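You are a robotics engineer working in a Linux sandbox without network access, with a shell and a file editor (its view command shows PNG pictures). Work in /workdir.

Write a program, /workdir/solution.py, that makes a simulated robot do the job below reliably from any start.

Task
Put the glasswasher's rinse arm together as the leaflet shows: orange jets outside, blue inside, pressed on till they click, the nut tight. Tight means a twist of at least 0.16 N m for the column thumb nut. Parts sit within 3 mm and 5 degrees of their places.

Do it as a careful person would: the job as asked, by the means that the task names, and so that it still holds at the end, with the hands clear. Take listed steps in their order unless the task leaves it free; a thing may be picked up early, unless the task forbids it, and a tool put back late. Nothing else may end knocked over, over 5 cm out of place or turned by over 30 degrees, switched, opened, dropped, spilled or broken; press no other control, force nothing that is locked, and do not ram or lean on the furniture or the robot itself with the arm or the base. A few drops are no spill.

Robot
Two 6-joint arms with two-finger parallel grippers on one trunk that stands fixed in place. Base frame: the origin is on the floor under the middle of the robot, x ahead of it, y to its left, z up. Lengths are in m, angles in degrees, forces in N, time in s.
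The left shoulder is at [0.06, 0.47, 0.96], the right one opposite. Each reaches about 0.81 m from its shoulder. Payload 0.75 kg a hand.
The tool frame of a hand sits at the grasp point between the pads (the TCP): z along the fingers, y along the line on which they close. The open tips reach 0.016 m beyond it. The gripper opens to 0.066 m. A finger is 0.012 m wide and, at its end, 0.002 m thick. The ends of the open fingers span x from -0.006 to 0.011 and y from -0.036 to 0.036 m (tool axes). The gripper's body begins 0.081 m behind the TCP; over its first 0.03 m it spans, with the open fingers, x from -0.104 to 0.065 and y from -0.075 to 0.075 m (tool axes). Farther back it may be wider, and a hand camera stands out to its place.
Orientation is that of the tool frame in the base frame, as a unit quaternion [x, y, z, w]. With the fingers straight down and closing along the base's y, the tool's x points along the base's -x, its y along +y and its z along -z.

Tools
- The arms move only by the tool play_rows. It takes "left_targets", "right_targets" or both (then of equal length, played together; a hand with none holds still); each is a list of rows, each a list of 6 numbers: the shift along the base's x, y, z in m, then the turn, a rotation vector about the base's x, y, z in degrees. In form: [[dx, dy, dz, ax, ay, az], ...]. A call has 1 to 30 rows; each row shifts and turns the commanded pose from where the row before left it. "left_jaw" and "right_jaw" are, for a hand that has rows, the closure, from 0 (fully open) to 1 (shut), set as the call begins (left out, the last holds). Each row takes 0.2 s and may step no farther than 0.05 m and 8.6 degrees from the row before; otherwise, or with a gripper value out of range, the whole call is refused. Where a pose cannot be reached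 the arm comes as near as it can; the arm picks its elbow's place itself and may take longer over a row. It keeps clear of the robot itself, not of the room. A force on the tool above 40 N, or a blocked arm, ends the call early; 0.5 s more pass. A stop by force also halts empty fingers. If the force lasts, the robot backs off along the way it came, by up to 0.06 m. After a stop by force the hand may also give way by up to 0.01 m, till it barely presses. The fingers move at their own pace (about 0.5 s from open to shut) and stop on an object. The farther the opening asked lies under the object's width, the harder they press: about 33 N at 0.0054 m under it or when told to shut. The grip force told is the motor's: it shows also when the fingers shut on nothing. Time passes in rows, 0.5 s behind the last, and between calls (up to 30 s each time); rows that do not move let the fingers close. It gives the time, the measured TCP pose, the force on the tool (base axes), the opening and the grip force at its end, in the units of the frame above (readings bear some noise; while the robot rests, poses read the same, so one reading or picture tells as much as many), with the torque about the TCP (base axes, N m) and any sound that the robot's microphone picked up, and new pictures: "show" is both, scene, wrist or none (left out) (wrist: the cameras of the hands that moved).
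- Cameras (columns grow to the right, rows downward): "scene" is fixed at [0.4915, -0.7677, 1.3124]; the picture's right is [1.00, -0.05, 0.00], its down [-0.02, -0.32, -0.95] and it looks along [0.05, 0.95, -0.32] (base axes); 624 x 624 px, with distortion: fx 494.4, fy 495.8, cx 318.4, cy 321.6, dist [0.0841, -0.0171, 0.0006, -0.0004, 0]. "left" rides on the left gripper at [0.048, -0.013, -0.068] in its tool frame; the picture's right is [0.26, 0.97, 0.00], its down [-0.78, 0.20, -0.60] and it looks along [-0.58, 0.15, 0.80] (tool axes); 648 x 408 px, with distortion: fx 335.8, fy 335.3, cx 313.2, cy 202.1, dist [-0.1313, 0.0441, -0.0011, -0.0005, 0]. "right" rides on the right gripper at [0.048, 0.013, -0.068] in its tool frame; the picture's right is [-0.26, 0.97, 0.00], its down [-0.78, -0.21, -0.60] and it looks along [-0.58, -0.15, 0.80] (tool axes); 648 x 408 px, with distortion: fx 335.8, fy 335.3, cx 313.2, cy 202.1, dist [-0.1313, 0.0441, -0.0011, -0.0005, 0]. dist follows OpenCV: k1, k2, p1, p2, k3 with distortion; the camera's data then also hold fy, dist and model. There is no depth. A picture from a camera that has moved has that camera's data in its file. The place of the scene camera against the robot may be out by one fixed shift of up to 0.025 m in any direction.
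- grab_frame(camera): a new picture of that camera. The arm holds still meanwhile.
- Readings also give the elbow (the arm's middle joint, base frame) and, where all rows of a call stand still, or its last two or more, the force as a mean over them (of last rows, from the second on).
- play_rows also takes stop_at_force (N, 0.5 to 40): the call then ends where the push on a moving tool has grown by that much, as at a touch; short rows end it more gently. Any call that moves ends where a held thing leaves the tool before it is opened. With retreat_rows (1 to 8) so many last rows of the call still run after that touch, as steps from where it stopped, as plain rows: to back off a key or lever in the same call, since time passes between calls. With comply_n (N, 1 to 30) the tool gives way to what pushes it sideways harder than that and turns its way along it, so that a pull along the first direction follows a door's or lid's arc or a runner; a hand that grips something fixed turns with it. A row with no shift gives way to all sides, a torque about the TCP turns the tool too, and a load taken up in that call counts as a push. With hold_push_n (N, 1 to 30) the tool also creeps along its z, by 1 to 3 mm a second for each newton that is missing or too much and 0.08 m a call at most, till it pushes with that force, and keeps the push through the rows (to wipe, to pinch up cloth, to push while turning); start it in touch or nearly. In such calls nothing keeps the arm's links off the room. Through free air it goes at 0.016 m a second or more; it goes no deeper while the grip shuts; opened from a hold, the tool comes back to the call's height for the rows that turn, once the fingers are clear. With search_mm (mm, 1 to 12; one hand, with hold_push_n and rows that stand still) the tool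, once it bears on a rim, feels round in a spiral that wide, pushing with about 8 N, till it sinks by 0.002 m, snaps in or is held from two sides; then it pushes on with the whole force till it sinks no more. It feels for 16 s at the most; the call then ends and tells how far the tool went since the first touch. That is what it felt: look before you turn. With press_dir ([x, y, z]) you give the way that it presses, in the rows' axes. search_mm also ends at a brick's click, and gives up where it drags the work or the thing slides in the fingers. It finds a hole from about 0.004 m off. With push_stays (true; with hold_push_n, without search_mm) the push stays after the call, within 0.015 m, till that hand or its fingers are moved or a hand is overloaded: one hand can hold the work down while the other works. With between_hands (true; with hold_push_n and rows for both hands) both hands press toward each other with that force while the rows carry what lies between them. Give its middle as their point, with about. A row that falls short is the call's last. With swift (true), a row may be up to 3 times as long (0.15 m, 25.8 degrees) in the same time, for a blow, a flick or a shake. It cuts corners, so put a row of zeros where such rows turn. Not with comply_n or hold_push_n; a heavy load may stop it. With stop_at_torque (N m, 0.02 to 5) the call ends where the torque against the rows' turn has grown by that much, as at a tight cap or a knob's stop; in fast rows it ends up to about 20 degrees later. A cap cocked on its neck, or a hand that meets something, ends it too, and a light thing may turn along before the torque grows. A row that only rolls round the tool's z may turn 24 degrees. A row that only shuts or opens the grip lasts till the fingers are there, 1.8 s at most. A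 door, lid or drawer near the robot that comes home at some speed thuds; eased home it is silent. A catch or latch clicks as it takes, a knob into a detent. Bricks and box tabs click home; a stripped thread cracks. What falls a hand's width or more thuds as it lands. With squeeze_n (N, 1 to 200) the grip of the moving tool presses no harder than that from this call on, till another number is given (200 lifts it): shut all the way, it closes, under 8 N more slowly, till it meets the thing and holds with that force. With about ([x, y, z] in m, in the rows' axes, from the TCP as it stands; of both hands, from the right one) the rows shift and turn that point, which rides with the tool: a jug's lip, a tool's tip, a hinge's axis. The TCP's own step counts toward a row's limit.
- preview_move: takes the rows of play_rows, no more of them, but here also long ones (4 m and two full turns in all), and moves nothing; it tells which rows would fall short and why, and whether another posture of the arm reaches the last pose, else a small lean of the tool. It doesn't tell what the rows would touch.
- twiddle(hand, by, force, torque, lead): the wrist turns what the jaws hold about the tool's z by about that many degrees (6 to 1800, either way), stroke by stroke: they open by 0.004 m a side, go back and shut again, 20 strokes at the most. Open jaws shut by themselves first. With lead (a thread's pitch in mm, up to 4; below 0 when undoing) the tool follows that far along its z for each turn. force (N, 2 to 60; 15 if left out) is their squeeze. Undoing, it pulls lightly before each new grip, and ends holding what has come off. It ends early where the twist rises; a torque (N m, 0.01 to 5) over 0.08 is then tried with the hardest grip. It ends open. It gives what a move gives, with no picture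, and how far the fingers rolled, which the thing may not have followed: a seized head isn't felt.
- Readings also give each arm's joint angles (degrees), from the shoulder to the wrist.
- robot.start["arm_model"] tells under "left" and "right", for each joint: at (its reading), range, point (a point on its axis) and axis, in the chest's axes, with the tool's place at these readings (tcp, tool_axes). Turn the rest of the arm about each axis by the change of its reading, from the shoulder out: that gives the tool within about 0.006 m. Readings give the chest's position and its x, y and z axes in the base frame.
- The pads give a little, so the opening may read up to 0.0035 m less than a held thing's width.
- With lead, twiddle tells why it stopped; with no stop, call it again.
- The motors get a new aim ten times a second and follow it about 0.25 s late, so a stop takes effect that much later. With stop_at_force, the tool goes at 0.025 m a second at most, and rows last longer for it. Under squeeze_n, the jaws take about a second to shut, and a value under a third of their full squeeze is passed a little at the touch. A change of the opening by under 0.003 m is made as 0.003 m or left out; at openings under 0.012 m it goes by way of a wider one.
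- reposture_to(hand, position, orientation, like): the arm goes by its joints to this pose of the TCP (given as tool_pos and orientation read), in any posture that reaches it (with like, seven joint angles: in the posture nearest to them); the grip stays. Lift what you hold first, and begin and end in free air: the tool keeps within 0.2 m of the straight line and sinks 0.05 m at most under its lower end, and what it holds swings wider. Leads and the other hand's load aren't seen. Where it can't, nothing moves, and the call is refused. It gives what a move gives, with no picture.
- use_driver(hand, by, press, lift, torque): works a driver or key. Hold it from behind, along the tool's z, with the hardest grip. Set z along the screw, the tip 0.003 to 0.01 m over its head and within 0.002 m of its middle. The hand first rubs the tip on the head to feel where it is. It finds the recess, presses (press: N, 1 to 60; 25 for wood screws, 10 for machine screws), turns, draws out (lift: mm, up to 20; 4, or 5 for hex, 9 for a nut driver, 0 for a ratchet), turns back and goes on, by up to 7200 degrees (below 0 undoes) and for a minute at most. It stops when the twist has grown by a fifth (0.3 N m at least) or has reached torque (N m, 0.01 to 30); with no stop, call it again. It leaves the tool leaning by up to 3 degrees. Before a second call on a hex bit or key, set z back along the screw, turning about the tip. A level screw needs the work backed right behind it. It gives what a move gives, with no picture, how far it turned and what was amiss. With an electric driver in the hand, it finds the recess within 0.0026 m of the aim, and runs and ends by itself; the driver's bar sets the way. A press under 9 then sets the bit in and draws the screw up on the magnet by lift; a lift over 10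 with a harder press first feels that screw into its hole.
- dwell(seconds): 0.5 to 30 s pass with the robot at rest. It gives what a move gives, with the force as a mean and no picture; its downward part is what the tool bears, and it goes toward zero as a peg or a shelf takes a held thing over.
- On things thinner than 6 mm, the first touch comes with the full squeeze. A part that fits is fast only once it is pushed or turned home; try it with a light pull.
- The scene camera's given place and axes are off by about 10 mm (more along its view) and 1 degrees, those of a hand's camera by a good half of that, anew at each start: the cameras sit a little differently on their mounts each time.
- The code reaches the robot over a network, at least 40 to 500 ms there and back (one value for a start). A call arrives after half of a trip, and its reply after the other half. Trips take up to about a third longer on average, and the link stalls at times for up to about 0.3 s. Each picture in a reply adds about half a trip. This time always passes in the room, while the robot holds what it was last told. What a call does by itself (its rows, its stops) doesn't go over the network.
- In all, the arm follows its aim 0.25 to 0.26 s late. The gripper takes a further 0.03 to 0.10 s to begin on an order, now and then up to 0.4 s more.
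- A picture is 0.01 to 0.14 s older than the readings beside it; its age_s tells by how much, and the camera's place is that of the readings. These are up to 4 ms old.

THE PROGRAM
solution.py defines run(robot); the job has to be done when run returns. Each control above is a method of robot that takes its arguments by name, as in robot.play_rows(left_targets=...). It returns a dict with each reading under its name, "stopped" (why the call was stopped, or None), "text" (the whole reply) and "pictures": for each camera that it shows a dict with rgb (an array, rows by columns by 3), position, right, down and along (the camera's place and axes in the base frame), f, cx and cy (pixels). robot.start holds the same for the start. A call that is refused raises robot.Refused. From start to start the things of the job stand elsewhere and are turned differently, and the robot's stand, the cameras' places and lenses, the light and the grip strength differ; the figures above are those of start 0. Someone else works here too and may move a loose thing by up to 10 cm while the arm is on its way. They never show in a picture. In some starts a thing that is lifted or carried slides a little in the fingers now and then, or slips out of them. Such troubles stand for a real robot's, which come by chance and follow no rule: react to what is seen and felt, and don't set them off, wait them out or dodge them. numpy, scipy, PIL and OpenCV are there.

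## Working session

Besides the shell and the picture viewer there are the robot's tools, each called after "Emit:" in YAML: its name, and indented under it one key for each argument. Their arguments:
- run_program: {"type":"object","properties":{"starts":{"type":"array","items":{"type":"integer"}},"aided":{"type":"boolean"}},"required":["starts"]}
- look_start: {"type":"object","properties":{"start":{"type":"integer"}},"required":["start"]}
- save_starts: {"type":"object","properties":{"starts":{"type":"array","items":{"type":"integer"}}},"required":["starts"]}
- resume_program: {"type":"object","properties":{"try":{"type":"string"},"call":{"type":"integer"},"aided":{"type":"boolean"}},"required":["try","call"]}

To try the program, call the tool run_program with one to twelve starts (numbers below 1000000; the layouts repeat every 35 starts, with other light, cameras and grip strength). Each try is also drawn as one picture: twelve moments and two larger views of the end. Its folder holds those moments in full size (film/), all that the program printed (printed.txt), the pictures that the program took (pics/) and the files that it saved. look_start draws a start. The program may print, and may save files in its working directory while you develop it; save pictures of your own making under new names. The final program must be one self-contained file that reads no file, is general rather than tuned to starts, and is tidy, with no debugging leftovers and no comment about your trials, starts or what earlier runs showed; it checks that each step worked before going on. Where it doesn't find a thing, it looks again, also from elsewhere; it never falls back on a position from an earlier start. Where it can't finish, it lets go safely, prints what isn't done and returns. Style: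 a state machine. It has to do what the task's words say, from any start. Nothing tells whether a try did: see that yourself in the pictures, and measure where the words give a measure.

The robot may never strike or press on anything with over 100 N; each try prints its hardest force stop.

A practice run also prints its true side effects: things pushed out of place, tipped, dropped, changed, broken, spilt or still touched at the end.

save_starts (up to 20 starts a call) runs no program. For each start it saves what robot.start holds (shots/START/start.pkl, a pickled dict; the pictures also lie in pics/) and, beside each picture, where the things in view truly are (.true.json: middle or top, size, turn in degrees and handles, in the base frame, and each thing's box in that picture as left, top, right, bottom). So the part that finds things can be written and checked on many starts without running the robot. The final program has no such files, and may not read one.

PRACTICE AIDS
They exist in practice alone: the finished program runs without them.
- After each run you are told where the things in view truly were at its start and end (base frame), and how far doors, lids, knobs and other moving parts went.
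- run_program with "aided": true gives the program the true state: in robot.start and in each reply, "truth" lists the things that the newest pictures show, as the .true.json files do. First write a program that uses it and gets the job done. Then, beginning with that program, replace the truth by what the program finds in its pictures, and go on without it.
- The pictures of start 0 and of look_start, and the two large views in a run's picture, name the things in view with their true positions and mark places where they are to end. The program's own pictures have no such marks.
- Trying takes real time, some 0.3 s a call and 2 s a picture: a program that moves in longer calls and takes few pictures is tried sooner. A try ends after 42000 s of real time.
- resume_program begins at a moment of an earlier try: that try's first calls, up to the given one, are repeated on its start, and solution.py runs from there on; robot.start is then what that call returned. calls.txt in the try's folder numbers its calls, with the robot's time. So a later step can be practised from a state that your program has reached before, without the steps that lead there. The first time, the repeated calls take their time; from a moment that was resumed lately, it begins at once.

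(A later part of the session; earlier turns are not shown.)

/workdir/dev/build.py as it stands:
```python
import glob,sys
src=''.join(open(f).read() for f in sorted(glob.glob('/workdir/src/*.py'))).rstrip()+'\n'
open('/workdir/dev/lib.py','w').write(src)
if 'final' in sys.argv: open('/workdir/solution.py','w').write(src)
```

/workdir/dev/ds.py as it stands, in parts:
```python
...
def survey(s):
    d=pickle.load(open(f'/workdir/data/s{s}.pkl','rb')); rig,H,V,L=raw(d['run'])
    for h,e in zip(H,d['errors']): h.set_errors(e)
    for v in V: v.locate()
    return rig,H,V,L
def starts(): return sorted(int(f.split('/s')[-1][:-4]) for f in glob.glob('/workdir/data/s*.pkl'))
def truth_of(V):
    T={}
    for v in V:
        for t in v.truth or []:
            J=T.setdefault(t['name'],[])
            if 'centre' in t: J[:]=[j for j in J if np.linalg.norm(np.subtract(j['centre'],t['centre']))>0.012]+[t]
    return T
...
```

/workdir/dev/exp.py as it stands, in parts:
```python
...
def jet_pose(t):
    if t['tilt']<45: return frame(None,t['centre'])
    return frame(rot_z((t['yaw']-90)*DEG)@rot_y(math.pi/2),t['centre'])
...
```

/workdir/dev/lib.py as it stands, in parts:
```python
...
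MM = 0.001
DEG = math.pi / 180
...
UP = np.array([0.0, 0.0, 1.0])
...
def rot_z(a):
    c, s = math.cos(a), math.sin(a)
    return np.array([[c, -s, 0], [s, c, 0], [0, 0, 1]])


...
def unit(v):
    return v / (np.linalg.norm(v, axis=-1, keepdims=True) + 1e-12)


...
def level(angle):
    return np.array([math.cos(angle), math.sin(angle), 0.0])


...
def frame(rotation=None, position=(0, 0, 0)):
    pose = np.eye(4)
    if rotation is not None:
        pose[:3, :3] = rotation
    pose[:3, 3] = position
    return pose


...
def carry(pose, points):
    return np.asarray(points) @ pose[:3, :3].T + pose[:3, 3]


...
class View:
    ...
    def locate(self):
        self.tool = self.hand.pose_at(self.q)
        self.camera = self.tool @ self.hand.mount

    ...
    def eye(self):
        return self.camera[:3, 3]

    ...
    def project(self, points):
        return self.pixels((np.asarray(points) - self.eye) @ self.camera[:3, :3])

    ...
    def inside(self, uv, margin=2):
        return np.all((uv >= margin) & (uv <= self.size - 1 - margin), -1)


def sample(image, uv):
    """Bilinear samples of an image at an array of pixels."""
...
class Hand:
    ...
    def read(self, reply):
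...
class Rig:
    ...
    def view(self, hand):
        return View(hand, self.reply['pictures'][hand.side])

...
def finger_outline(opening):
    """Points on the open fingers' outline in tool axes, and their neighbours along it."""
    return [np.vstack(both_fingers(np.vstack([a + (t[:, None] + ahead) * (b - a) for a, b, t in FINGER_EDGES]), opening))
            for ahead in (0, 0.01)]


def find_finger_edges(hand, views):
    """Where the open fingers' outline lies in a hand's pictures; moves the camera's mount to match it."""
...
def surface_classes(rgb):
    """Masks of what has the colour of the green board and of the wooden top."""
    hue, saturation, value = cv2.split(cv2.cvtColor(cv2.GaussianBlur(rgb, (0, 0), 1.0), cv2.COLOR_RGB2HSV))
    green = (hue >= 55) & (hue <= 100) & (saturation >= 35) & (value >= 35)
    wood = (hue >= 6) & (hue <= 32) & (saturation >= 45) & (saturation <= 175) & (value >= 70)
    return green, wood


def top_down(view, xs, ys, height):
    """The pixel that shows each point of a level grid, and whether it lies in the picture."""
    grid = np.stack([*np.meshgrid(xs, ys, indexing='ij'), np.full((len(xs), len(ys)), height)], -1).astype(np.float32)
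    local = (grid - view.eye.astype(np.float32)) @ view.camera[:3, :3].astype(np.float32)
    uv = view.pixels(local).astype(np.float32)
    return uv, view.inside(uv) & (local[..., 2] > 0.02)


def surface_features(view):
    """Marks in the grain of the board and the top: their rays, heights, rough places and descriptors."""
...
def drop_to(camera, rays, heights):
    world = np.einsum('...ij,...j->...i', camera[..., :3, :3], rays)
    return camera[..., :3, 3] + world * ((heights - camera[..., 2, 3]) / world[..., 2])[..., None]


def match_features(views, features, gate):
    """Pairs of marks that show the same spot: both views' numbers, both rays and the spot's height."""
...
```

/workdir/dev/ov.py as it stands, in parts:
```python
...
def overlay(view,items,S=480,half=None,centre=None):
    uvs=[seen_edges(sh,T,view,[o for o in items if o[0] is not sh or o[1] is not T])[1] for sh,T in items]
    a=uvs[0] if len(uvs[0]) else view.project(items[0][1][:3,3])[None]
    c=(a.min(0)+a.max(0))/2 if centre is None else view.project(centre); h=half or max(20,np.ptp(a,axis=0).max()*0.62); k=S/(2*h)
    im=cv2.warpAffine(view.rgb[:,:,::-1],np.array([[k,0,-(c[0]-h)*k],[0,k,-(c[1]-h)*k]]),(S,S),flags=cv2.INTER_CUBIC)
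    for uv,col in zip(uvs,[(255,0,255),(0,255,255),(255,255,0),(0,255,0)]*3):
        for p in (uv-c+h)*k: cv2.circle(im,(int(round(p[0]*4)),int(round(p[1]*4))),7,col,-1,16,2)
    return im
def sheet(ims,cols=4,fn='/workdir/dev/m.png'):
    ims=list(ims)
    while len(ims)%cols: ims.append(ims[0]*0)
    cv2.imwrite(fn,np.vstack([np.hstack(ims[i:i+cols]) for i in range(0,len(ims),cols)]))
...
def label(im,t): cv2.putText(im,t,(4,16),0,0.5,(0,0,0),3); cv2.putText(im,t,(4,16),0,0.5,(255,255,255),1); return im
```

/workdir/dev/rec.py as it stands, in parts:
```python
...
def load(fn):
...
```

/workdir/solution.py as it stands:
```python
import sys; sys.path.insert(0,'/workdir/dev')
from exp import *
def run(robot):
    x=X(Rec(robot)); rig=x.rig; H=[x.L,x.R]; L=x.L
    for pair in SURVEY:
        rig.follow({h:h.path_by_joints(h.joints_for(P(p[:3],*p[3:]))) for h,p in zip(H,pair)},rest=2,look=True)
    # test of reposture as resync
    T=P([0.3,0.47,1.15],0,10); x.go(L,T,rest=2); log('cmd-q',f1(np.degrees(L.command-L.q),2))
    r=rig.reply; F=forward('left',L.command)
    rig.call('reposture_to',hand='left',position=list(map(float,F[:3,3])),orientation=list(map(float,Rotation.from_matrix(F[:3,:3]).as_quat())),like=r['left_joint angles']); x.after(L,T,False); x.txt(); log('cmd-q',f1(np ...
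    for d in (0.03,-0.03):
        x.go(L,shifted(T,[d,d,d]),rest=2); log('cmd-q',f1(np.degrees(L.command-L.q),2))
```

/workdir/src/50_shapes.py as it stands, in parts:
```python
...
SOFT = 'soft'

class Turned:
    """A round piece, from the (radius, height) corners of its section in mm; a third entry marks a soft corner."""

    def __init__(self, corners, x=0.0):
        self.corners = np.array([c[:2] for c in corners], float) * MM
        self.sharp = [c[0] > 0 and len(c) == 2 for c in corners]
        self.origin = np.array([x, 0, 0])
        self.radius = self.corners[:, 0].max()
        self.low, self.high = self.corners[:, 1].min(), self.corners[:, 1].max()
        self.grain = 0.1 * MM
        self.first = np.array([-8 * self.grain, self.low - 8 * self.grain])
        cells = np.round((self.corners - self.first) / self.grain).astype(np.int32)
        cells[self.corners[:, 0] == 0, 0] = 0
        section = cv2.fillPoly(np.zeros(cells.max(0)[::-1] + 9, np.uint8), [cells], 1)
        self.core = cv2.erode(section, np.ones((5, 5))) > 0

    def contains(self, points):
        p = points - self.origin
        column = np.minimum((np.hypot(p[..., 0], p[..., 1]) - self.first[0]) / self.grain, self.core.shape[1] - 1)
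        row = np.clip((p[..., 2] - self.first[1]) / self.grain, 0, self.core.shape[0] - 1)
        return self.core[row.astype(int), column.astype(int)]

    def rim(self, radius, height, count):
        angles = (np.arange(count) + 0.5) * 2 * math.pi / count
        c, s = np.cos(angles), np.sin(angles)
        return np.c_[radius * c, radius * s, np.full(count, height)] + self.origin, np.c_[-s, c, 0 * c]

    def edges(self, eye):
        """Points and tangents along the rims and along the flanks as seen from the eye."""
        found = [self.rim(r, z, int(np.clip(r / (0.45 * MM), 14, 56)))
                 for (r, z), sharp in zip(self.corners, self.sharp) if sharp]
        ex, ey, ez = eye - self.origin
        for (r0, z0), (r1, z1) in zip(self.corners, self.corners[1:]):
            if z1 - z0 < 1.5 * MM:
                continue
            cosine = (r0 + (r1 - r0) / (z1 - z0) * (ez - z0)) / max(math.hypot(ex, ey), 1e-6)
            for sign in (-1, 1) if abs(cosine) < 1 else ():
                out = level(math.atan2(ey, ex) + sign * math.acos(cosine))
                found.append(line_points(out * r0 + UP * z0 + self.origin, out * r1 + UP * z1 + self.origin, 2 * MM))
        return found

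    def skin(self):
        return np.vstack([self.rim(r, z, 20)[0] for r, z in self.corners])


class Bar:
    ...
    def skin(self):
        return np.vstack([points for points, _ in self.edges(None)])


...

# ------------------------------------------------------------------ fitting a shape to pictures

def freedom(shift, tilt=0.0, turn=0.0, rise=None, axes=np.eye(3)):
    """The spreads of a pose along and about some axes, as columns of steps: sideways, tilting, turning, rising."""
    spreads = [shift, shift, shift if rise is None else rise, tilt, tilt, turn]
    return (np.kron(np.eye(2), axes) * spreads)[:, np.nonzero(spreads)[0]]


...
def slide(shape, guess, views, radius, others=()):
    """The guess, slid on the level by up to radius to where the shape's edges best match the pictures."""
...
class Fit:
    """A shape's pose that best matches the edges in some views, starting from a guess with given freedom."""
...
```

View /workdir/dev/m.png

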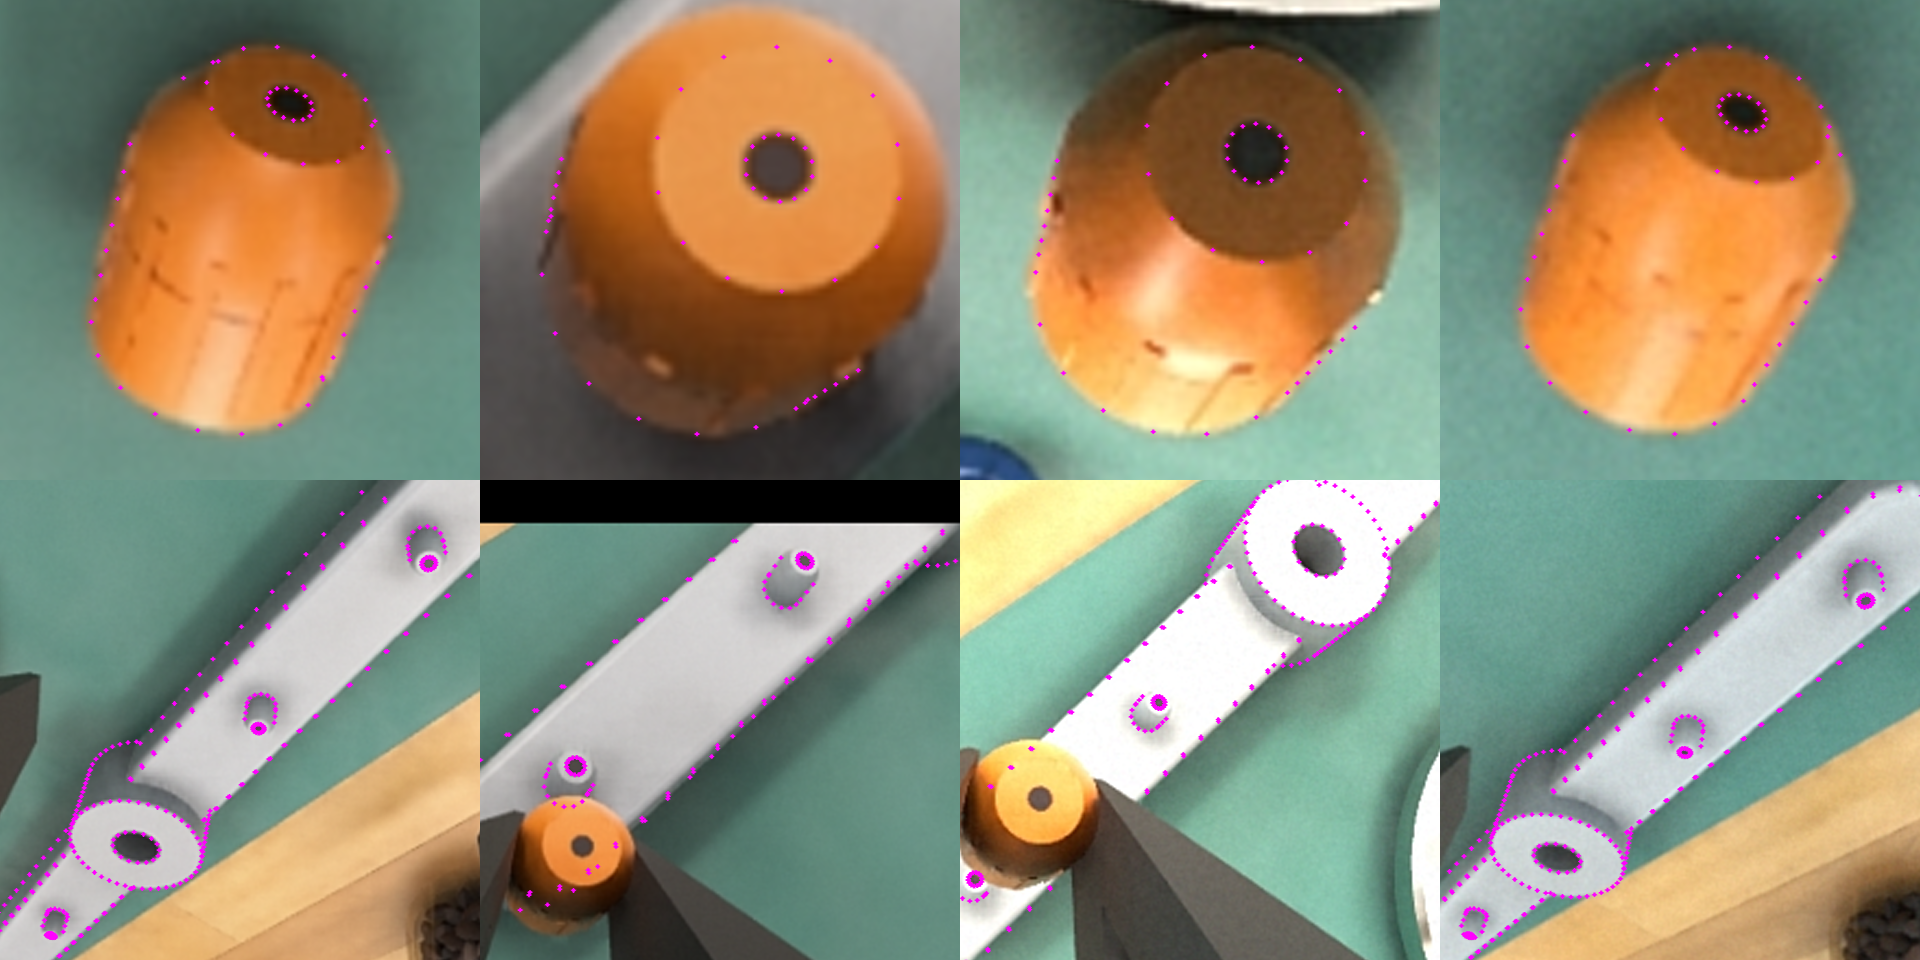

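```bash
cd /workdir && python - <<'E'
import re
s=open('src/50_shapes.py').read()
a=s.index('class Turned:'); b=s.index('# ------------------------------------------------------------------ fitting')
new='''class Turned:
    """A round piece, from the (radius, height) corners of its section in mm, bottom first and outside second.

    A soft corner shows as an edge only where it is part of the outline.
    """

    def __init__(self, corners, x=0.0):
        self.corners = np.array([c[:2] for c in corners], float) * MM
        self.soft = [len(c) > 2 for c in corners]
        self.outward = unit(np.roll(self.corners, -1, 0) - self.corners)[:, ::-1] * [1, -1]
        self.origin = np.array([x, 0, 0])
        self.rims = [self.rim(r, z, int(np.clip(r / (0.4 * MM), 10, 56))) for r, z in self.corners]
        self.cell = 0.1 * MM
        self.first = np.array([0, self.corners[:, 1].min()]) - 8 * self.cell
        cells = np.round((self.corners - self.first) / self.cell).astype(np.int32)
        cells[self.corners[:, 0] == 0, 0] = 0
        section = cv2.fillPoly(np.zeros(cells.max(0)[::-1] + 9, np.uint8), [cells], 1)
        self.core = cv2.erode(section, np.ones((5, 5))) > 0
        self.chunks = [np.vstack([self.rim(*corner, 24)[0] for corner in pair])
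                       for pair in zip(self.corners, self.corners[1:]) if pair[1][1] > pair[0][1]]

    def contains(self, points):
        p = points - self.origin
        column = np.minimum((np.hypot(p[..., 0], p[..., 1]) - self.first[0]) / self.cell, self.core.shape[1] - 1)
        row = np.clip((p[..., 2] - self.first[1]) / self.cell, 0, self.core.shape[0] - 1)
        return self.core[row.astype(int), column.astype(int)]

    def rim(self, radius, height, count):
        angles = (np.arange(count) + 0.5) * 2 * math.pi / count
        c, s = np.cos(angles), np.sin(angles)
        return np.c_[radius * c, radius * s, np.full(count, height)] + self.origin, np.c_[-s, c, 0 * c]

    def edges(self, eye):
        """Points and tangents along the rims and along the flanks as seen from the eye."""
        found = []
        ex, ey, ez = eye - self.origin
        for k, ((radius, height), (points, tangents)) in enumerate(zip(self.corners, self.rims)):
            keep = np.full(len(points), radius > 0)
            if self.soft[k]:
                out = tangents[:, 1] * ex - tangents[:, 0] * ey - radius
                before, after = (out * n[0] + (ez - height) * n[1] for n in self.outward[[k - 1, k]])
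                keep &= before * after < 0
            found.append((points[keep], tangents[keep]))
        for (r0, z0), (r1, z1) in zip(self.corners, self.corners[1:]):
            if z1 - z0 < 2 * MM:
                continue
            cosine = (r0 + (r1 - r0) / (z1 - z0) * (ez - z0)) / max(math.hypot(ex, ey), 1e-6)
            for sign in (-1, 1) if abs(cosine) < 1 else ():
                out = level(math.atan2(ey, ex) + sign * math.acos(cosine))
                found.append(line_points(out * r0 + UP * z0 + self.origin, out * r1 + UP * z1 + self.origin, 2 * MM))
        return found


class Bar:
    """A flat piece, from the corners of its convex outline and its bottom and top, all in mm."""

    def __init__(self, outline, low, high):
        self.outline, self.low, self.high = np.array(outline, float) * MM, low * MM, high * MM
        self.outward = unit(np.roll(self.outline, -1, 0) - self.outline)[:, ::-1] * [1, -1]
        self.lines = [line_points(np.r_[a, z], np.r_[b, z], 5 * MM) for z in (self.low, self.high)
                      for a, b in zip(self.outline, np.roll(self.outline, -1, 0))]
        points = np.vstack([points for points, _ in self.lines])
        self.chunks = [points[np.abs(points[:, 0] - x) < 0.022] for x in np.arange(-0.128, 0.13, 0.032)]

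    def contains(self, points):
        beyond = points[..., :2] @ self.outward.T - (self.outward * self.outline).sum(1)
        return np.maximum(beyond.max(-1), np.maximum(self.low - points[..., 2], points[..., 2] - self.high)) < -0.3 * MM

    def edges(self, eye):
        return self.lines


def line_points(a, b, spacing):
    count = int(np.clip(np.linalg.norm(b - a) / spacing, 2, 60))
    return a + ((np.arange(count) + 0.5) / count)[:, None] * (b - a), np.tile(unit(b - a), (count, 1))


class Shape:
    """A part's pieces, with z along its axis. Its chunks are convex sets of points that together cover it."""

    def __init__(self, *pieces):
        self.pieces = pieces
        self.chunks = [chunk for piece in pieces for chunk in piece.chunks]
        self.skin = np.vstack(self.chunks)
        self.low, self.high = self.skin[:, 2].min(), self.skin[:, 2].max()
        self.radius = np.hypot(self.skin[:, 0], self.skin[:, 1]).max()
        steps = np.r_[0.6, 1.2, 2, 3, 4.5, 6, 8, 10:50:3, 50:130:6] * MM
        self.steps = steps[steps < 2 * self.radius]

    def hides(self, points, eye):
        """Which of these points (in the part's axes) the part hides from the eye."""
        along = points[:, None] + unit(eye - points)[:, None] * self.steps[:, None]
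        return np.any([piece.contains(along).any(1) for piece in self.pieces], 0)

    def edges(self, eye):
        return [np.vstack(column) for column in zip(*(edge for piece in self.pieces for edge in piece.edges(eye)))]

    def draw(self, mask, pose, view):
        for chunk in self.chunks:
            outline = cv2.convexHull(np.round(8 * view.project(carry(pose, chunk))).astype(np.int32))
            cv2.fillConvexPoly(mask, outline, 1, shift=3)
        return mask


def washer(radius, bore, height):
    return Shape(Turned([(bore, -height / 2), (radius, -height / 2), (radius, height / 2), (bore, height / 2)]))


COLUMN = Shape(Turned([(0, 0), (64, 0, SOFT), (63.7, 11), (24, 11, SOFT), (20, 18, SOFT), (20, 34.3), (7, 34.3, SOFT),
                       (7, 80.5, SOFT), (4, 84.4, SOFT), (4, 95.8, SOFT), (3.1, 97), (0, 97)]))
RING = washer(17, 7.45, 11.4)
COLLAR = washer(12.9, 7.5, 9.7)
NUT = Shape(Turned([(4.3, -7.5), (10, -7.5), (10, -3.4, SOFT), (14.8, -3.4), (14.8, 7.5), (4.3, 7.5)]))
JET = Shape(Turned([(0, 0), (4.2, 0, SOFT), (4.2, -10), (7.9, -10), (8.1, 5, SOFT), (5, 10), (1.4, 10),
                    (1.4, 9.5, SOFT), (0, 9.5)]))
SPIGOTS = (-0.125, -0.065, 0.065, 0.125)
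HUB = Turned([(7.45, 0, SOFT), (21, 0), (21, 26.6), (7.45, 26.6)])
BAR = Bar([(-145.5, -7.5), (-137, -13.5), (137, -13.5), (145.5, -7.5),
           (145.5, 7.5), (137, 13.5), (-137, 13.5), (-145.5, 7.5)], 1.5, 18)
ARM = Shape(HUB, BAR, *(Turned([(0, 18), (3.9, 18, SOFT), (3.9, 25.5, SOFT), (2.5, 27.3, SOFT), (1.5, 27.3),
                                (1.5, 26.8, SOFT), (0, 26.8)], x) for x in SPIGOTS))


'''
open('src/50_shapes.py','w').write(s[:a]+new+s[b:])
E
python dev/build.py; cat > dev/col.py <<'E'
from ds import *
# colour statistics inside parts
out={}
for st in starts():
    rig,H,V,L=survey(st); T=truth_of(V)
    for h in H:
        acc={}
        for v in V:
            if v.hand is not h: continue
            hsv=cv2.cvtColor(cv2.GaussianBlur(v.rgb,(0,0),1.0),cv2.COLOR_RGB2HSV)
            g,w=surface_classes(v.rgb)
            acc.setdefault('green',[]).append(hsv[g&(v.hidden==0)][::50]); acc.setdefault('wood',[]).append(hsv[w&(v.hidden==0)][::50])
            for n,sh in (('rinse jet',JET),('thrust collar',COLLAR),('bearing ring',RING),('column thumb nut',NUT),('rinse arm',ARM),('rinse column',COLUMN)):
                for t in T.get(n,[]):
                    if n=='rinse jet': P_=jet_pose(t)
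                    elif t['tilt']>5: continue
                    else: P_=frame(rot_z(t['yaw']*DEG),[*t['centre'][:2],t['foot_top_z'][0]-sh.low])
                    if not v.inside(v.project(P_[:3,3])) or np.linalg.norm(v.eye-P_[:3,3])>0.35: continue
                    f=Fit(sh,slide(sh,P_,[v],0.008),freedom(.002,rise=.001),[v],reaches=(4,3))
                    if f.score<0.35: continue
                    m=cv2.erode(sh.draw(np.zeros(v.rgb.shape[:2],np.uint8),f.pose,v),np.ones((5,5)))&(v.hidden==0)
                    px=hsv[m>0]
                    if len(px)<20: continue
                    k=n if n!='rinse jet' else 'blue' if np.median(px[:,0])>60 else 'orange'
                    acc.setdefault(k,[]).append(px)
        for k,a in acc.items():
            a=np.vstack(a).astype(int)
            if k in('thrust collar','orange'): a[:,0]=(a[:,0]+90)%180-90
            out.setdefault(k,[]).append(np.percentile(a,[5,25,50,75,95],axis=0))
for k,a in out.items():
    a=np.array(a); print(k,len(a))
    for c,n in enumerate('HSV'): print('   ',n,'min',a[:,:,c].min(0).round(),'med',np.median(a[:,:,c],0).round(),'max',a[:,:,c].max(0).round())
E
time python dev/col.py
```

```text
green 42
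    H min [67. 72. 73. 75. 76.] med [78. 80. 81. 82. 86.] max [89. 90. 91. 91. 93.]
    S min [43. 54. 61. 66. 73.] med [61. 75. 80. 84. 96.] max [ 76.  87.  91.  96. 115.]
    V min [ 77. 103. 110. 116. 125.] med [103. 142. 151. 156. 167.] max [146. 194. 205. 213. 226.]
wood 42
    H min [13. 15. 15. 16. 17.] med [15. 16. 17. 18. 21.] max [17. 18. 23. 29. 30.]
    S min [ 51.  71.  84.  97. 113.] med [ 71.  96. 109. 118. 132.] max [ 99. 118. 128. 134. 144.]
    V min [ 90. 156. 180. 199. 220.] med [126. 201. 224. 240. 254.] max [187. 254. 255. 255. 255.]
orange 42
    H min [ 7. 12. 12. 13. 13.] med [13. 14. 15. 16. 19.] max [14. 19. 26. 29. 75.]
    S min [ 48.  72.  99. 146. 183.] med [108. 140. 161. 184. 212.] max [152. 181. 205. 221. 245.]
    V min [ 54. 131. 173. 219. 233.] med [141. 228. 247. 253. 255.] max [225. 251. 254. 255. 255.]
bearing ring 22
    H min [ 0.  0. 15. 23. 30.] med [ 0. 18. 30. 47. 90.] max [ 90. 100. 109. 113. 170.]
    S min [ 0.  0.  1.  5. 19.] med [ 0.  1.  4. 16. 41.] max [ 7.  9. 12. 41. 64.]
    V min [ 53. 151. 235. 237. 253.] med [ 82. 186. 250. 254. 255.] max [147. 228. 254. 255. 255.]
blue 42
    H min [ 13. 100. 103. 106. 107.] med [ 93. 107. 108. 108. 109.] max [107. 109. 109. 110. 119.]
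    S min [ 35.  93. 122. 136. 149.] med [ 86. 141. 152. 165. 181.] max [140. 161. 172. 181. 200.]
    V min [ 71. 127. 167. 189. 205.] med [118. 179. 214. 232. 250.] max [207. 245. 251. 254. 255.]
rinse arm 24
    H min [ 0.  0. 15. 25. 42.] med [ 16.  32.  41.  80. 100.] max [102. 108. 110. 150. 165.]
    S min [ 0.  1.  1.  7. 17.] med [ 7. 11. 14. 17. 28.] max [29. 32. 34. 40. 55.]
    V min [ 52.  67. 127. 159. 165.] med [ 76. 120. 196. 216. 232.] max [105. 167. 253. 254. 255.]
rinse column 39
    H min [ 0.  0. 14. 15. 17.] med [ 0. 17. 19. 24. 71.] max [ 30. 113. 120. 128. 160.]
    S min [ 0.  0.  4.  8. 11.] med [ 0.  7. 22. 31. 39.] max [29. 34. 51. 54. 67.]
    V min [ 85. 123. 135. 165. 216.] med [130. 175. 202. 246. 255.] max [203. 242. 254. 255. 255.]
thrust collar 27
    H min [-84.  -1.   0.   0.   1.] med [ 2.  2.  2.  3. 22.] max [ 2.  3.  4.  5. 79.]
    S min [ 26.  96. 126. 154. 190.] med [ 51. 152. 164. 181. 208.] max [155. 173. 183. 200. 225.]
    V min [ 32.  67. 134. 191. 201.] med [ 58. 110. 189. 232. 249.] max [103. 194. 243. 253. 255.]
column thumb nut 28
    H min [ 0. 10. 14. 17. 30.] med [12. 18. 21. 50. 82.] max [ 34.  94. 114. 165. 174.]
    S min [ 0.  1.  6. 10. 58.] med [  2.  10.  22.  36. 106.] max [ 24.  60.  76.  84. 144.]
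    V min [ 46.  67.  75. 115. 143.] med [ 81. 154. 184. 226. 255.] max [118. 206. 249. 254. 255.]
real	0m30.574s
user	0m29.950s
sys	0m0.463s
```

```bash
cd /workdir && cat > dev/col2.py <<'E'
from ds import *
rows=[]
for st in starts():
    rig,H,V,L=survey(st); T=truth_of(V); best=[]
    for t in T.get('rinse jet',[]):
        if t['centre'][2]>0.914: continue
        for v in V:
            uv=v.project(np.array(t['centre']))
            if not v.inside(uv,15) or sample(v.hidden,uv[None])[0] or np.linalg.norm(v.eye-t['centre'])>0.33: continue
            c=cv2.getRectSubPix(v.rgb,(64,64),tuple(map(float,uv))); hsv=cv2.cvtColor(c,cv2.COLOR_RGB2HSV)[26:38,26:38].reshape(-1,3)
            if np.median(hsv[:,0])<40: best.append((np.percentile(hsv[:,1],60),st,v.hand.side[0],c))
    best.sort(key=lambda b:b[0]); rows+=best[:2]
print(len(rows))
ims=[]
for s_,st,sd,c in rows[:24]:
    f=cv2.GaussianBlur(c,(0,0),1).astype(np.float32); r,g,b=cv2.split(f)
    red=(r-g+0.0)/(r+10)*255*1.5; sat=(r-b)/(r+10)*255
    ims.append(label(cv2.resize(np.hstack([c[:,:,::-1],cv2.cvtColor(np.clip((sat-60)*2,0,255).astype(np.uint8),8)]),None,fx=2.5,fy=2.5),f'{st}{sd} {s_:.0f}'))
sheet(ims,6)
E
python dev/col2.py
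```

```text
12
```

View /workdir/dev/m.png

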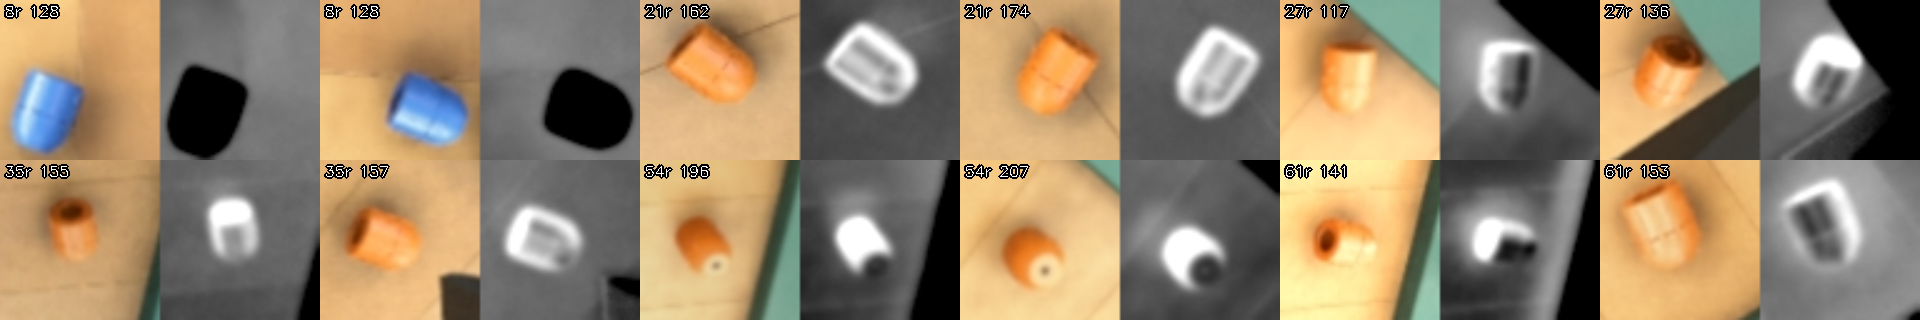

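```bash
cd /workdir && cat > dev/mos.py <<'E'
from ds import *
ims=[]
for st in map(int,sys.argv[1:]):
    rig,H,V,L=survey(st); T=truth_of(V); b=T['rinse parts board'][0]['centre']
    xs=np.arange(0.15,0.9,0.002); ys=np.arange(-0.55,0.75,0.002); acc=[]
    for v in V:
        uv,seen=top_down(v,xs,ys,0.914); seen&=sample(v.hidden,uv)==0; seen&=np.hypot(*np.meshgrid(xs-v.eye[0],ys-v.eye[1],indexing='ij'))<0.45
        im=sample(v.rgb,uv).astype(np.float16); im[~seen]=np.nan; acc.append(im)
    im=np.nan_to_num(np.nanmedian(np.array(acc,np.float32),0)).astype(np.uint8)[::-1,::-1,::-1].copy()
    ims.append(label(im,f'{st} board {b}'))
sheet(ims,3)
E
python dev/mos.py 35 8 32 54 61 69 2>/dev/null
```

```text
(no output)
```

View /workdir/dev/m.png

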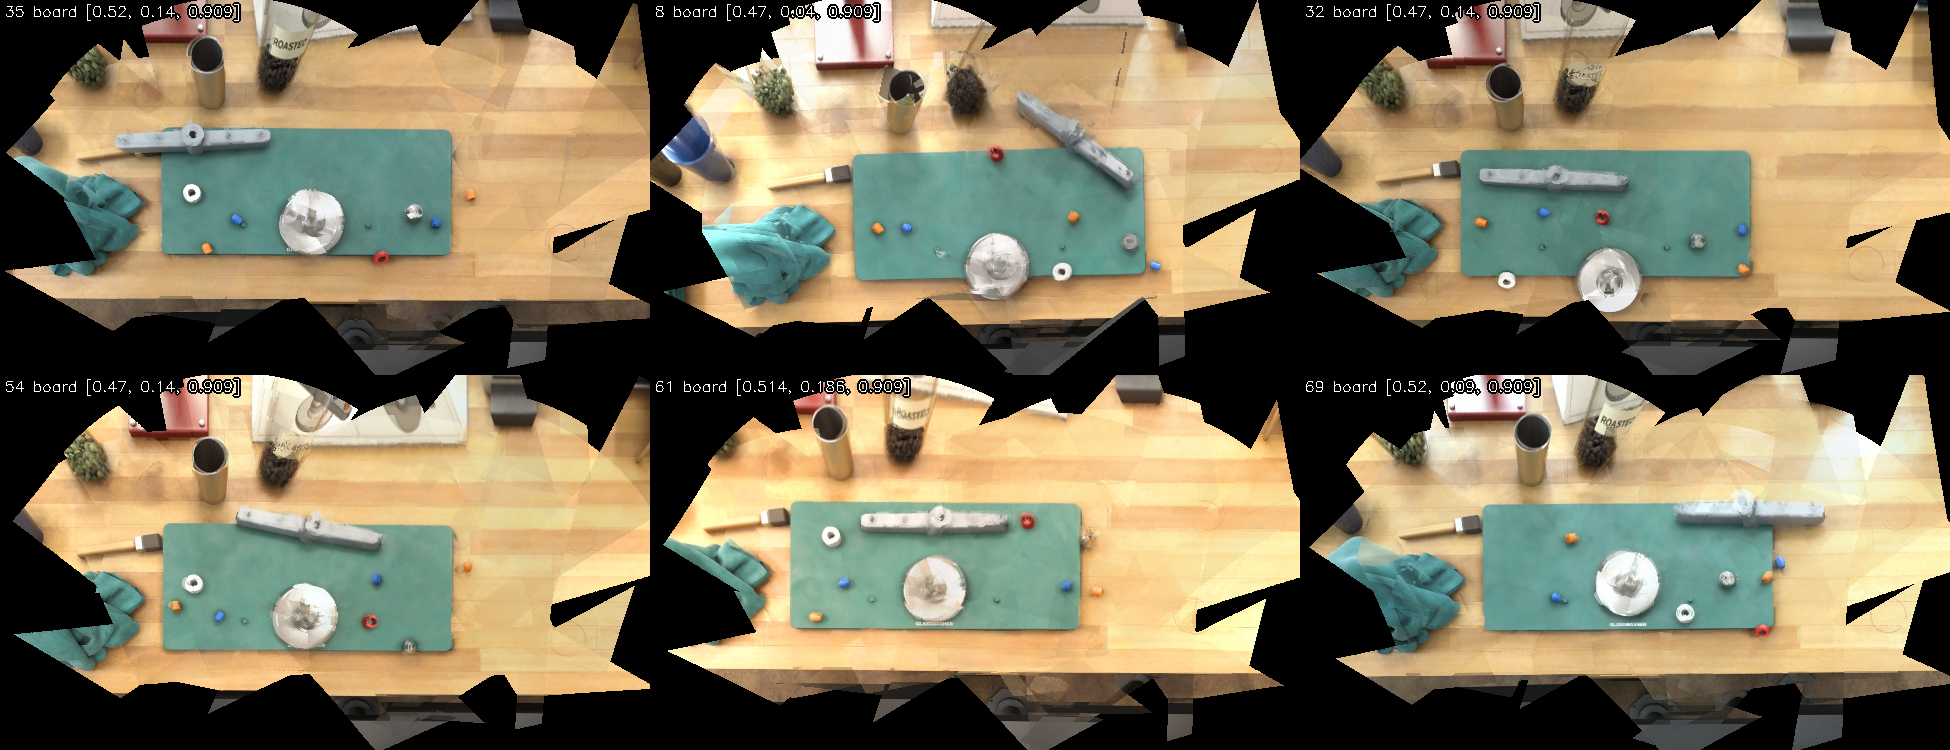

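```bash
cd /workdir && cat > dev/mv.py <<'E'
from ds import *
for run in sorted(glob.glob('runs/01[2-7]_*')):
    f=open(run+'/log.pkl','rb'); last={}; i=0
    while 1:
        try: n,kw,r,dt=pickle.load(f)
        except EOFError: break
        for t in r.get('truth') or []:
            if 'centre' not in t or t['name']=='rinse jet': continue
            c=np.array(t['centre']); p=last.get(t['name'])
            if p is not None and np.linalg.norm(c-p)>0.004 and (i<12): print(run,i,t['name'],p,c,t['tilt'])
            last[t['name']]=c
        i+=1
E
python dev/mv.py; python - <<'E'
import sys; sys.path.insert(0,'/workdir/dev')
from ds import *
rig,H,V,L=survey(8); T=truth_of(V); print(T['rinse column'],T['rinse arm'])
for h in H: print(h.errors*np.r_[[57.3]*6,[1000]*6,[57.3]*3])
t=T['rinse column'][0]; P_=frame(None,[*t['centre'][:2],0.912])
sheet([label(overlay(v,[(COLUMN,P_)],S=320),f'{i}{v.hand.side[0]}') for i,v in enumerate(V) if v.inside(v.project(P_[:3,3]),-30)],6)
E
```

```text
runs/012_start11 10 coffee bag [0.37 0.47 0.59] [0.47 0.47 0.59] 0
runs/012_start11 11 coffee bag [0.47 0.47 0.59] [0.37 0.47 0.59] 0
runs/012_start11 11 coffee bag [0.37 0.47 0.59] [0.47 0.47 0.59] 0
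runs/013_start3 7 rinse arm [0.43 0.14 0.97] [0.43 0.14 0.98] 6
runs/013_start3 7 coffee bag [0.37 0.47 0.59] [0.47 0.47 0.59] 0
runs/013_start3 8 coffee bag [0.47 0.47 0.59] [0.37 0.47 0.59] 0
runs/013_start3 8 coffee bag [0.37 0.47 0.59] [0.47 0.47 0.59] 0
runs/013_start3 9 rinse column [0.43 0.14 0.96] [0.43 0.14 0.96] 0
runs/013_start3 9 bearing ring [0.43 0.14 0.96] [0.43 0.14 0.95] 0
runs/013_start3 9 rinse arm [0.43 0.14 0.98] [0.43 0.14 0.97] 1
runs/013_start3 10 rinse column [0.43 0.14 0.96] [0.43 0.14 0.96] 3
runs/013_start3 10 rinse arm [0.43 0.14 0.97] [0.43 0.14 0.98] 6
runs/014_start143 11 coffee bag [0.47 0.47 0.59] [0.37 0.47 0.59] 0
runs/017_start15 1 folded teal t-shirt [0.39 0.77 0.95] [0.39 0.76 0.93] 0
runs/017_start15 1 folded teal t-shirt [0.39 0.76 0.93] [0.4  0.76 0.91] 0
runs/017_start15 1 cupping bowl [0.58 0.61 0.93] [0.58 0.71 0.93] 0
runs/017_start15 2 cupping bowl [0.58 0.71 0.93] [0.58 0.61 0.93] 0
runs/017_start15 2 cupping bowl [0.58 0.61 0.93] [0.58 0.71 0.93] 0
runs/017_start15 3 cupping bowl [0.58 0.71 0.93] [0.58 0.61 0.93] 0
runs/017_start15 9 folded teal t-shirt [0.4  0.76 0.91] [0.39 0.77 0.95] 0
runs/017_start15 9 folded teal t-shirt [0.39 0.77 0.95] [0.39 0.76 0.93] 0
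runs/017_start15 9 folded teal t-shirt [0.39 0.76 0.93] [0.4  0.76 0.91] 0
runs/017_start15 10 folded teal t-shirt [0.4  0.76 0.91] [0.39 0.77 0.95] 0
runs/017_start15 10 folded teal t-shirt [0.39 0.77 0.95] [0.39 0.76 0.93] 0
runs/017_start15 10 folded teal t-shirt [0.39 0.76 0.93] [0.4  0.76 0.91] 0
runs/017_start15 11 folded teal t-shirt [0.4  0.76 0.91] [0.39 0.77 0.95] 0
runs/017_start15 11 folded teal t-shirt [0.39 0.77 0.95] [0.39 0.76 0.93] 0
runs/017_start15 11 folded teal t-shirt [0.39 0.76 0.93] [0.4  0.76 0.91] 0
runs/017_start27 11 folded teal t-shirt [0.39 0.87 0.95] [0.39 0.86 0.93] 0
runs/017_start32 11 folded teal t-shirt [0.39 0.87 0.95] [0.39 0.86 0.93] 0
runs/017_start35 0 folded teal t-shirt [0.44 0.87 0.95] [0.44 0.86 0.93] 0
runs/017_start35 0 folded teal t-shirt [0.44 0.86 0.93] [0.45 0.86 0.91] 0
runs/017_start35 11 folded teal t-shirt [0.45 0.86 0.91] [0.44 0.87 0.95] 0
runs/017_start47 11 folded teal t-shirt [0.39 0.87 0.95] [0.39 0.86 0.93] 0
runs/017_start54 11 folded teal t-shirt [0.39 0.87 0.95] [0.39 0.86 0.93] 0
runs/017_start64 0 folded teal t-shirt [0.39 0.97 0.95] [0.39 0.96 0.93] 0
runs/017_start64 0 folded teal t-shirt [0.39 0.96 0.93] [0.4  0.96 0.91] 0
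[{'name': 'rinse column', 'centre': [0.363, 0.046, 0.96], 'size': [0.128, 0.128, 0.097], 'yaw': -35.0, 'tilt': 0, 'foot_top_z': [0.912, 1.009]}] [{'name': 'rinse arm', 'centre': [0.608, -0.118, 0.924], 'size': [0.292, 0.042, 0.027], 'yaw': -130.0, 'tilt': 6, 'foot_top_z': [0.899, 0.95]}]
[ 1.17 -0.07  0.32  1.4   2.23 -2.39  0.1  -0.51  0.49  0.45  2.13  1.54 -0.72 -0.91  0.16]
[ 0.53  0.28 -1.07  1.5  -1.75 -2.61 -0.1   0.51  6.06 -5.49  4.54  5.77  0.16  1.76  0.09]Traceback (most recent call last):
  File "/workdir/dev/mv.py", line 10, in <module>
    if p is not None and np.linalg.norm(c-p)>0.004 and (i<12): print(run,i,t['name'],p,c,t['tilt'])
                                                                                         ~^^^^^^^^
KeyError: 'tilt'
```

View /workdir/dev/m.png

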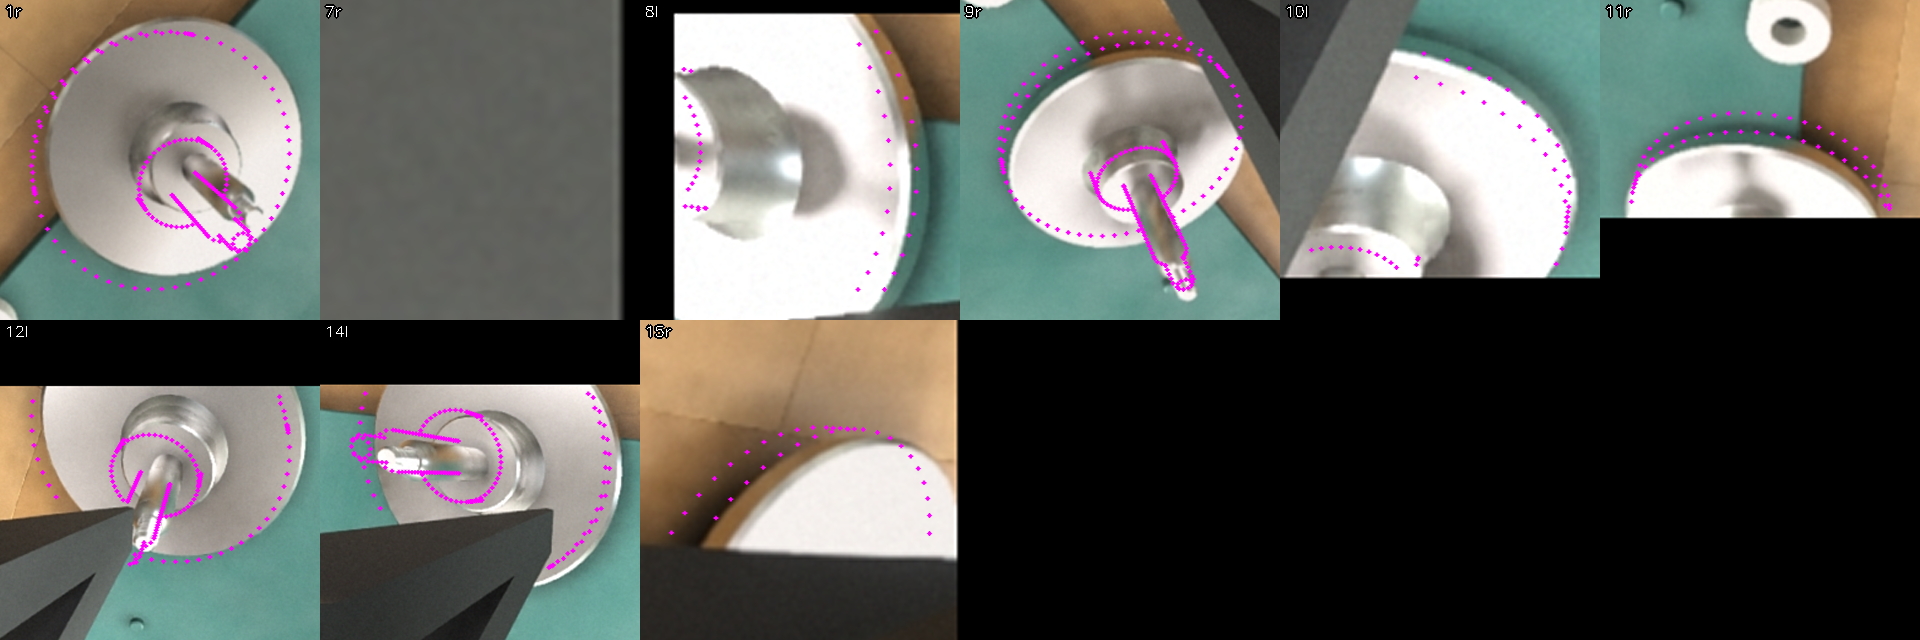

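```bash
cd /workdir && cat > dev/cal2.py <<'E'
from ds import *
st=int(sys.argv[1]); rig,H,V,L=survey(st); ims=[]
for h in H:
    v=[v for v in V if v.hand is h][2]
    for mode in (0,1):
        if mode: find_finger_edges(h,[v for v in V if v.hand is h]); v.locate()
        im=np.clip((v.rgb[:,:,::-1]/255.)**0.6*255,0,255).astype(np.uint8).copy()
        for p in v.project(carry(v.tool,finger_outline(v.opening)[0])): cv2.circle(im,(int(p[0]*4),int(p[1]*4)),5,(255,0,255),-1,16,2)
        ims.append(im); print(h.side,h.errors*np.r_[[57.3]*6,[1000]*6,[57.3]*3])
sheet(ims,2)
rig,H,V,L=survey(st); F=[surface_features(v) for v in V]
a,b,ra,rb,z=match_features(V,F,0.008); cams=np.array([v.camera for v in V])
d=(drop_to(cams[a],ra,z)-drop_to(cams[b],rb,z))*1000
for i,j in sorted(set(zip(a,b))):
    m=(a==i)&(b==j); print(i,j,m.sum(),f1(np.median(d[m],0)[:2]),round(np.median(np.linalg.norm(d[m],axis=1)),1),end=' | ')
print([ (p['age_s'] if 'age_s' in p else None) for e in L[1:9] for p in e[2]['pictures'].values()])
E
python dev/cal2.py 8
```

```text
left [ 1.17 -0.07  0.32  1.4   2.23 -2.39  0.1  -0.51  0.49  0.45  2.13  1.54 -0.72 -0.91  0.16]
left [ 1.17 -0.07  0.32  1.4   2.23 -2.39  0.1  -0.51  0.49  0.03  2.16  1.56 -0.67 -0.65  0.19]
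right [ 0.53  0.28 -1.07  1.5  -1.75 -2.61 -0.1   0.51  6.06 -5.49  4.54  5.77  0.16  1.76  0.09]
right [ 0.53  0.28 -1.07  1.5  -1.75 -2.61 -0.1   0.51  6.06 -4.65  4.14  6.21  0.03  1.22  0.01]
0 2 21 [0.7 -0.2] 1.8 | 0 8 23 [0.7 -0.9] 2.0 | 1 3 47 [-4.4 -0.5] 4.6 | 1 9 26 [-1.7 -0.0] 2.0 | 1 12 19 [-2.2 -0.8] 2.5 | 1 14 17 [-2.1 -0.5] 2.4 | 2 4 39 [-0.5 0.6] 1.3 | 2 6 57 [-0.4 0.2] 1.2 | 2 8 88 [-0.3 0.1] 1.1 | 2 10 33 [-0.2 0.4] 1.5 | 2 14 19 [0.0 0.2] 1.2 | 3 7 38 [0.4 0.5] 1.9 | 3 9 44 [3.1 1.4] 3.3 | 3 10 8 [2.4 0.2] 2.8 | 3 12 11 [0.3 -0.2] 1.6 | 3 13 20 [1.2 1.6] 2.3 | 3 14 26 [2.0 0.5] 2.3 | 3 15 17 [-0.6 -3.5] 3.5 | 4 6 30 [0.2 -0.2] 1.4 | 4 8 14 [-0.4 -0.3] 1.7 | 4 10 8 [-0.3 4.2] 4.5 | 4 14 12 [-0.6 0.1] 2.6 | 5 7 52 [0.4 -2.0] 2.8 | 5 11 43 [0.2 -1.3] 1.6 | 5 13 66 [-1.0 0.0] 1.7 | 5 15 51 [0.5 -1.7] 2.2 | 6 8 20 [-0.1 0.3] 2.0 | 6 10 89 [-0.2 -0.1] 1.1 | 7 10 14 [3.9 1.4] 4.3 | 7 11 8 [2.6 -0.6] 3.0 | 7 13 31 [1.3 0.8] 1.8 | 7 14 12 [1.9 0.5] 2.2 | 7 15 33 [1.3 -1.9] 3.1 | 8 10 46 [0.3 0.3] 1.0 | 8 14 36 [-0.0 0.2] 1.1 | 9 10 8 [-1.4 -2.1] 2.6 | 9 11 39 [-0.9 -0.1] 1.3 | 9 12 10 [-2.3 1.0] 2.9 | 9 14 8 [-1.1 -0.7] 1.5 | 9 15 21 [0.4 -0.6] 1.0 | 10 14 23 [-0.9 0.1] 2.0 | 11 13 16 [-1.1 2.3] 2.6 | 11 15 117 [0.7 0.2] 1.3 | 12 14 45 [0.2 0.1] 1.0 | 13 15 43 [0.9 -1.4] 2.0 | [0.046, 0.026, 0.039, 0.052, 0.033, 0.045, 0.048, 0.027, 0.028, 0.041, 0.043, 0.022, 0.037, 0.049, 0.044, 0.023]
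```

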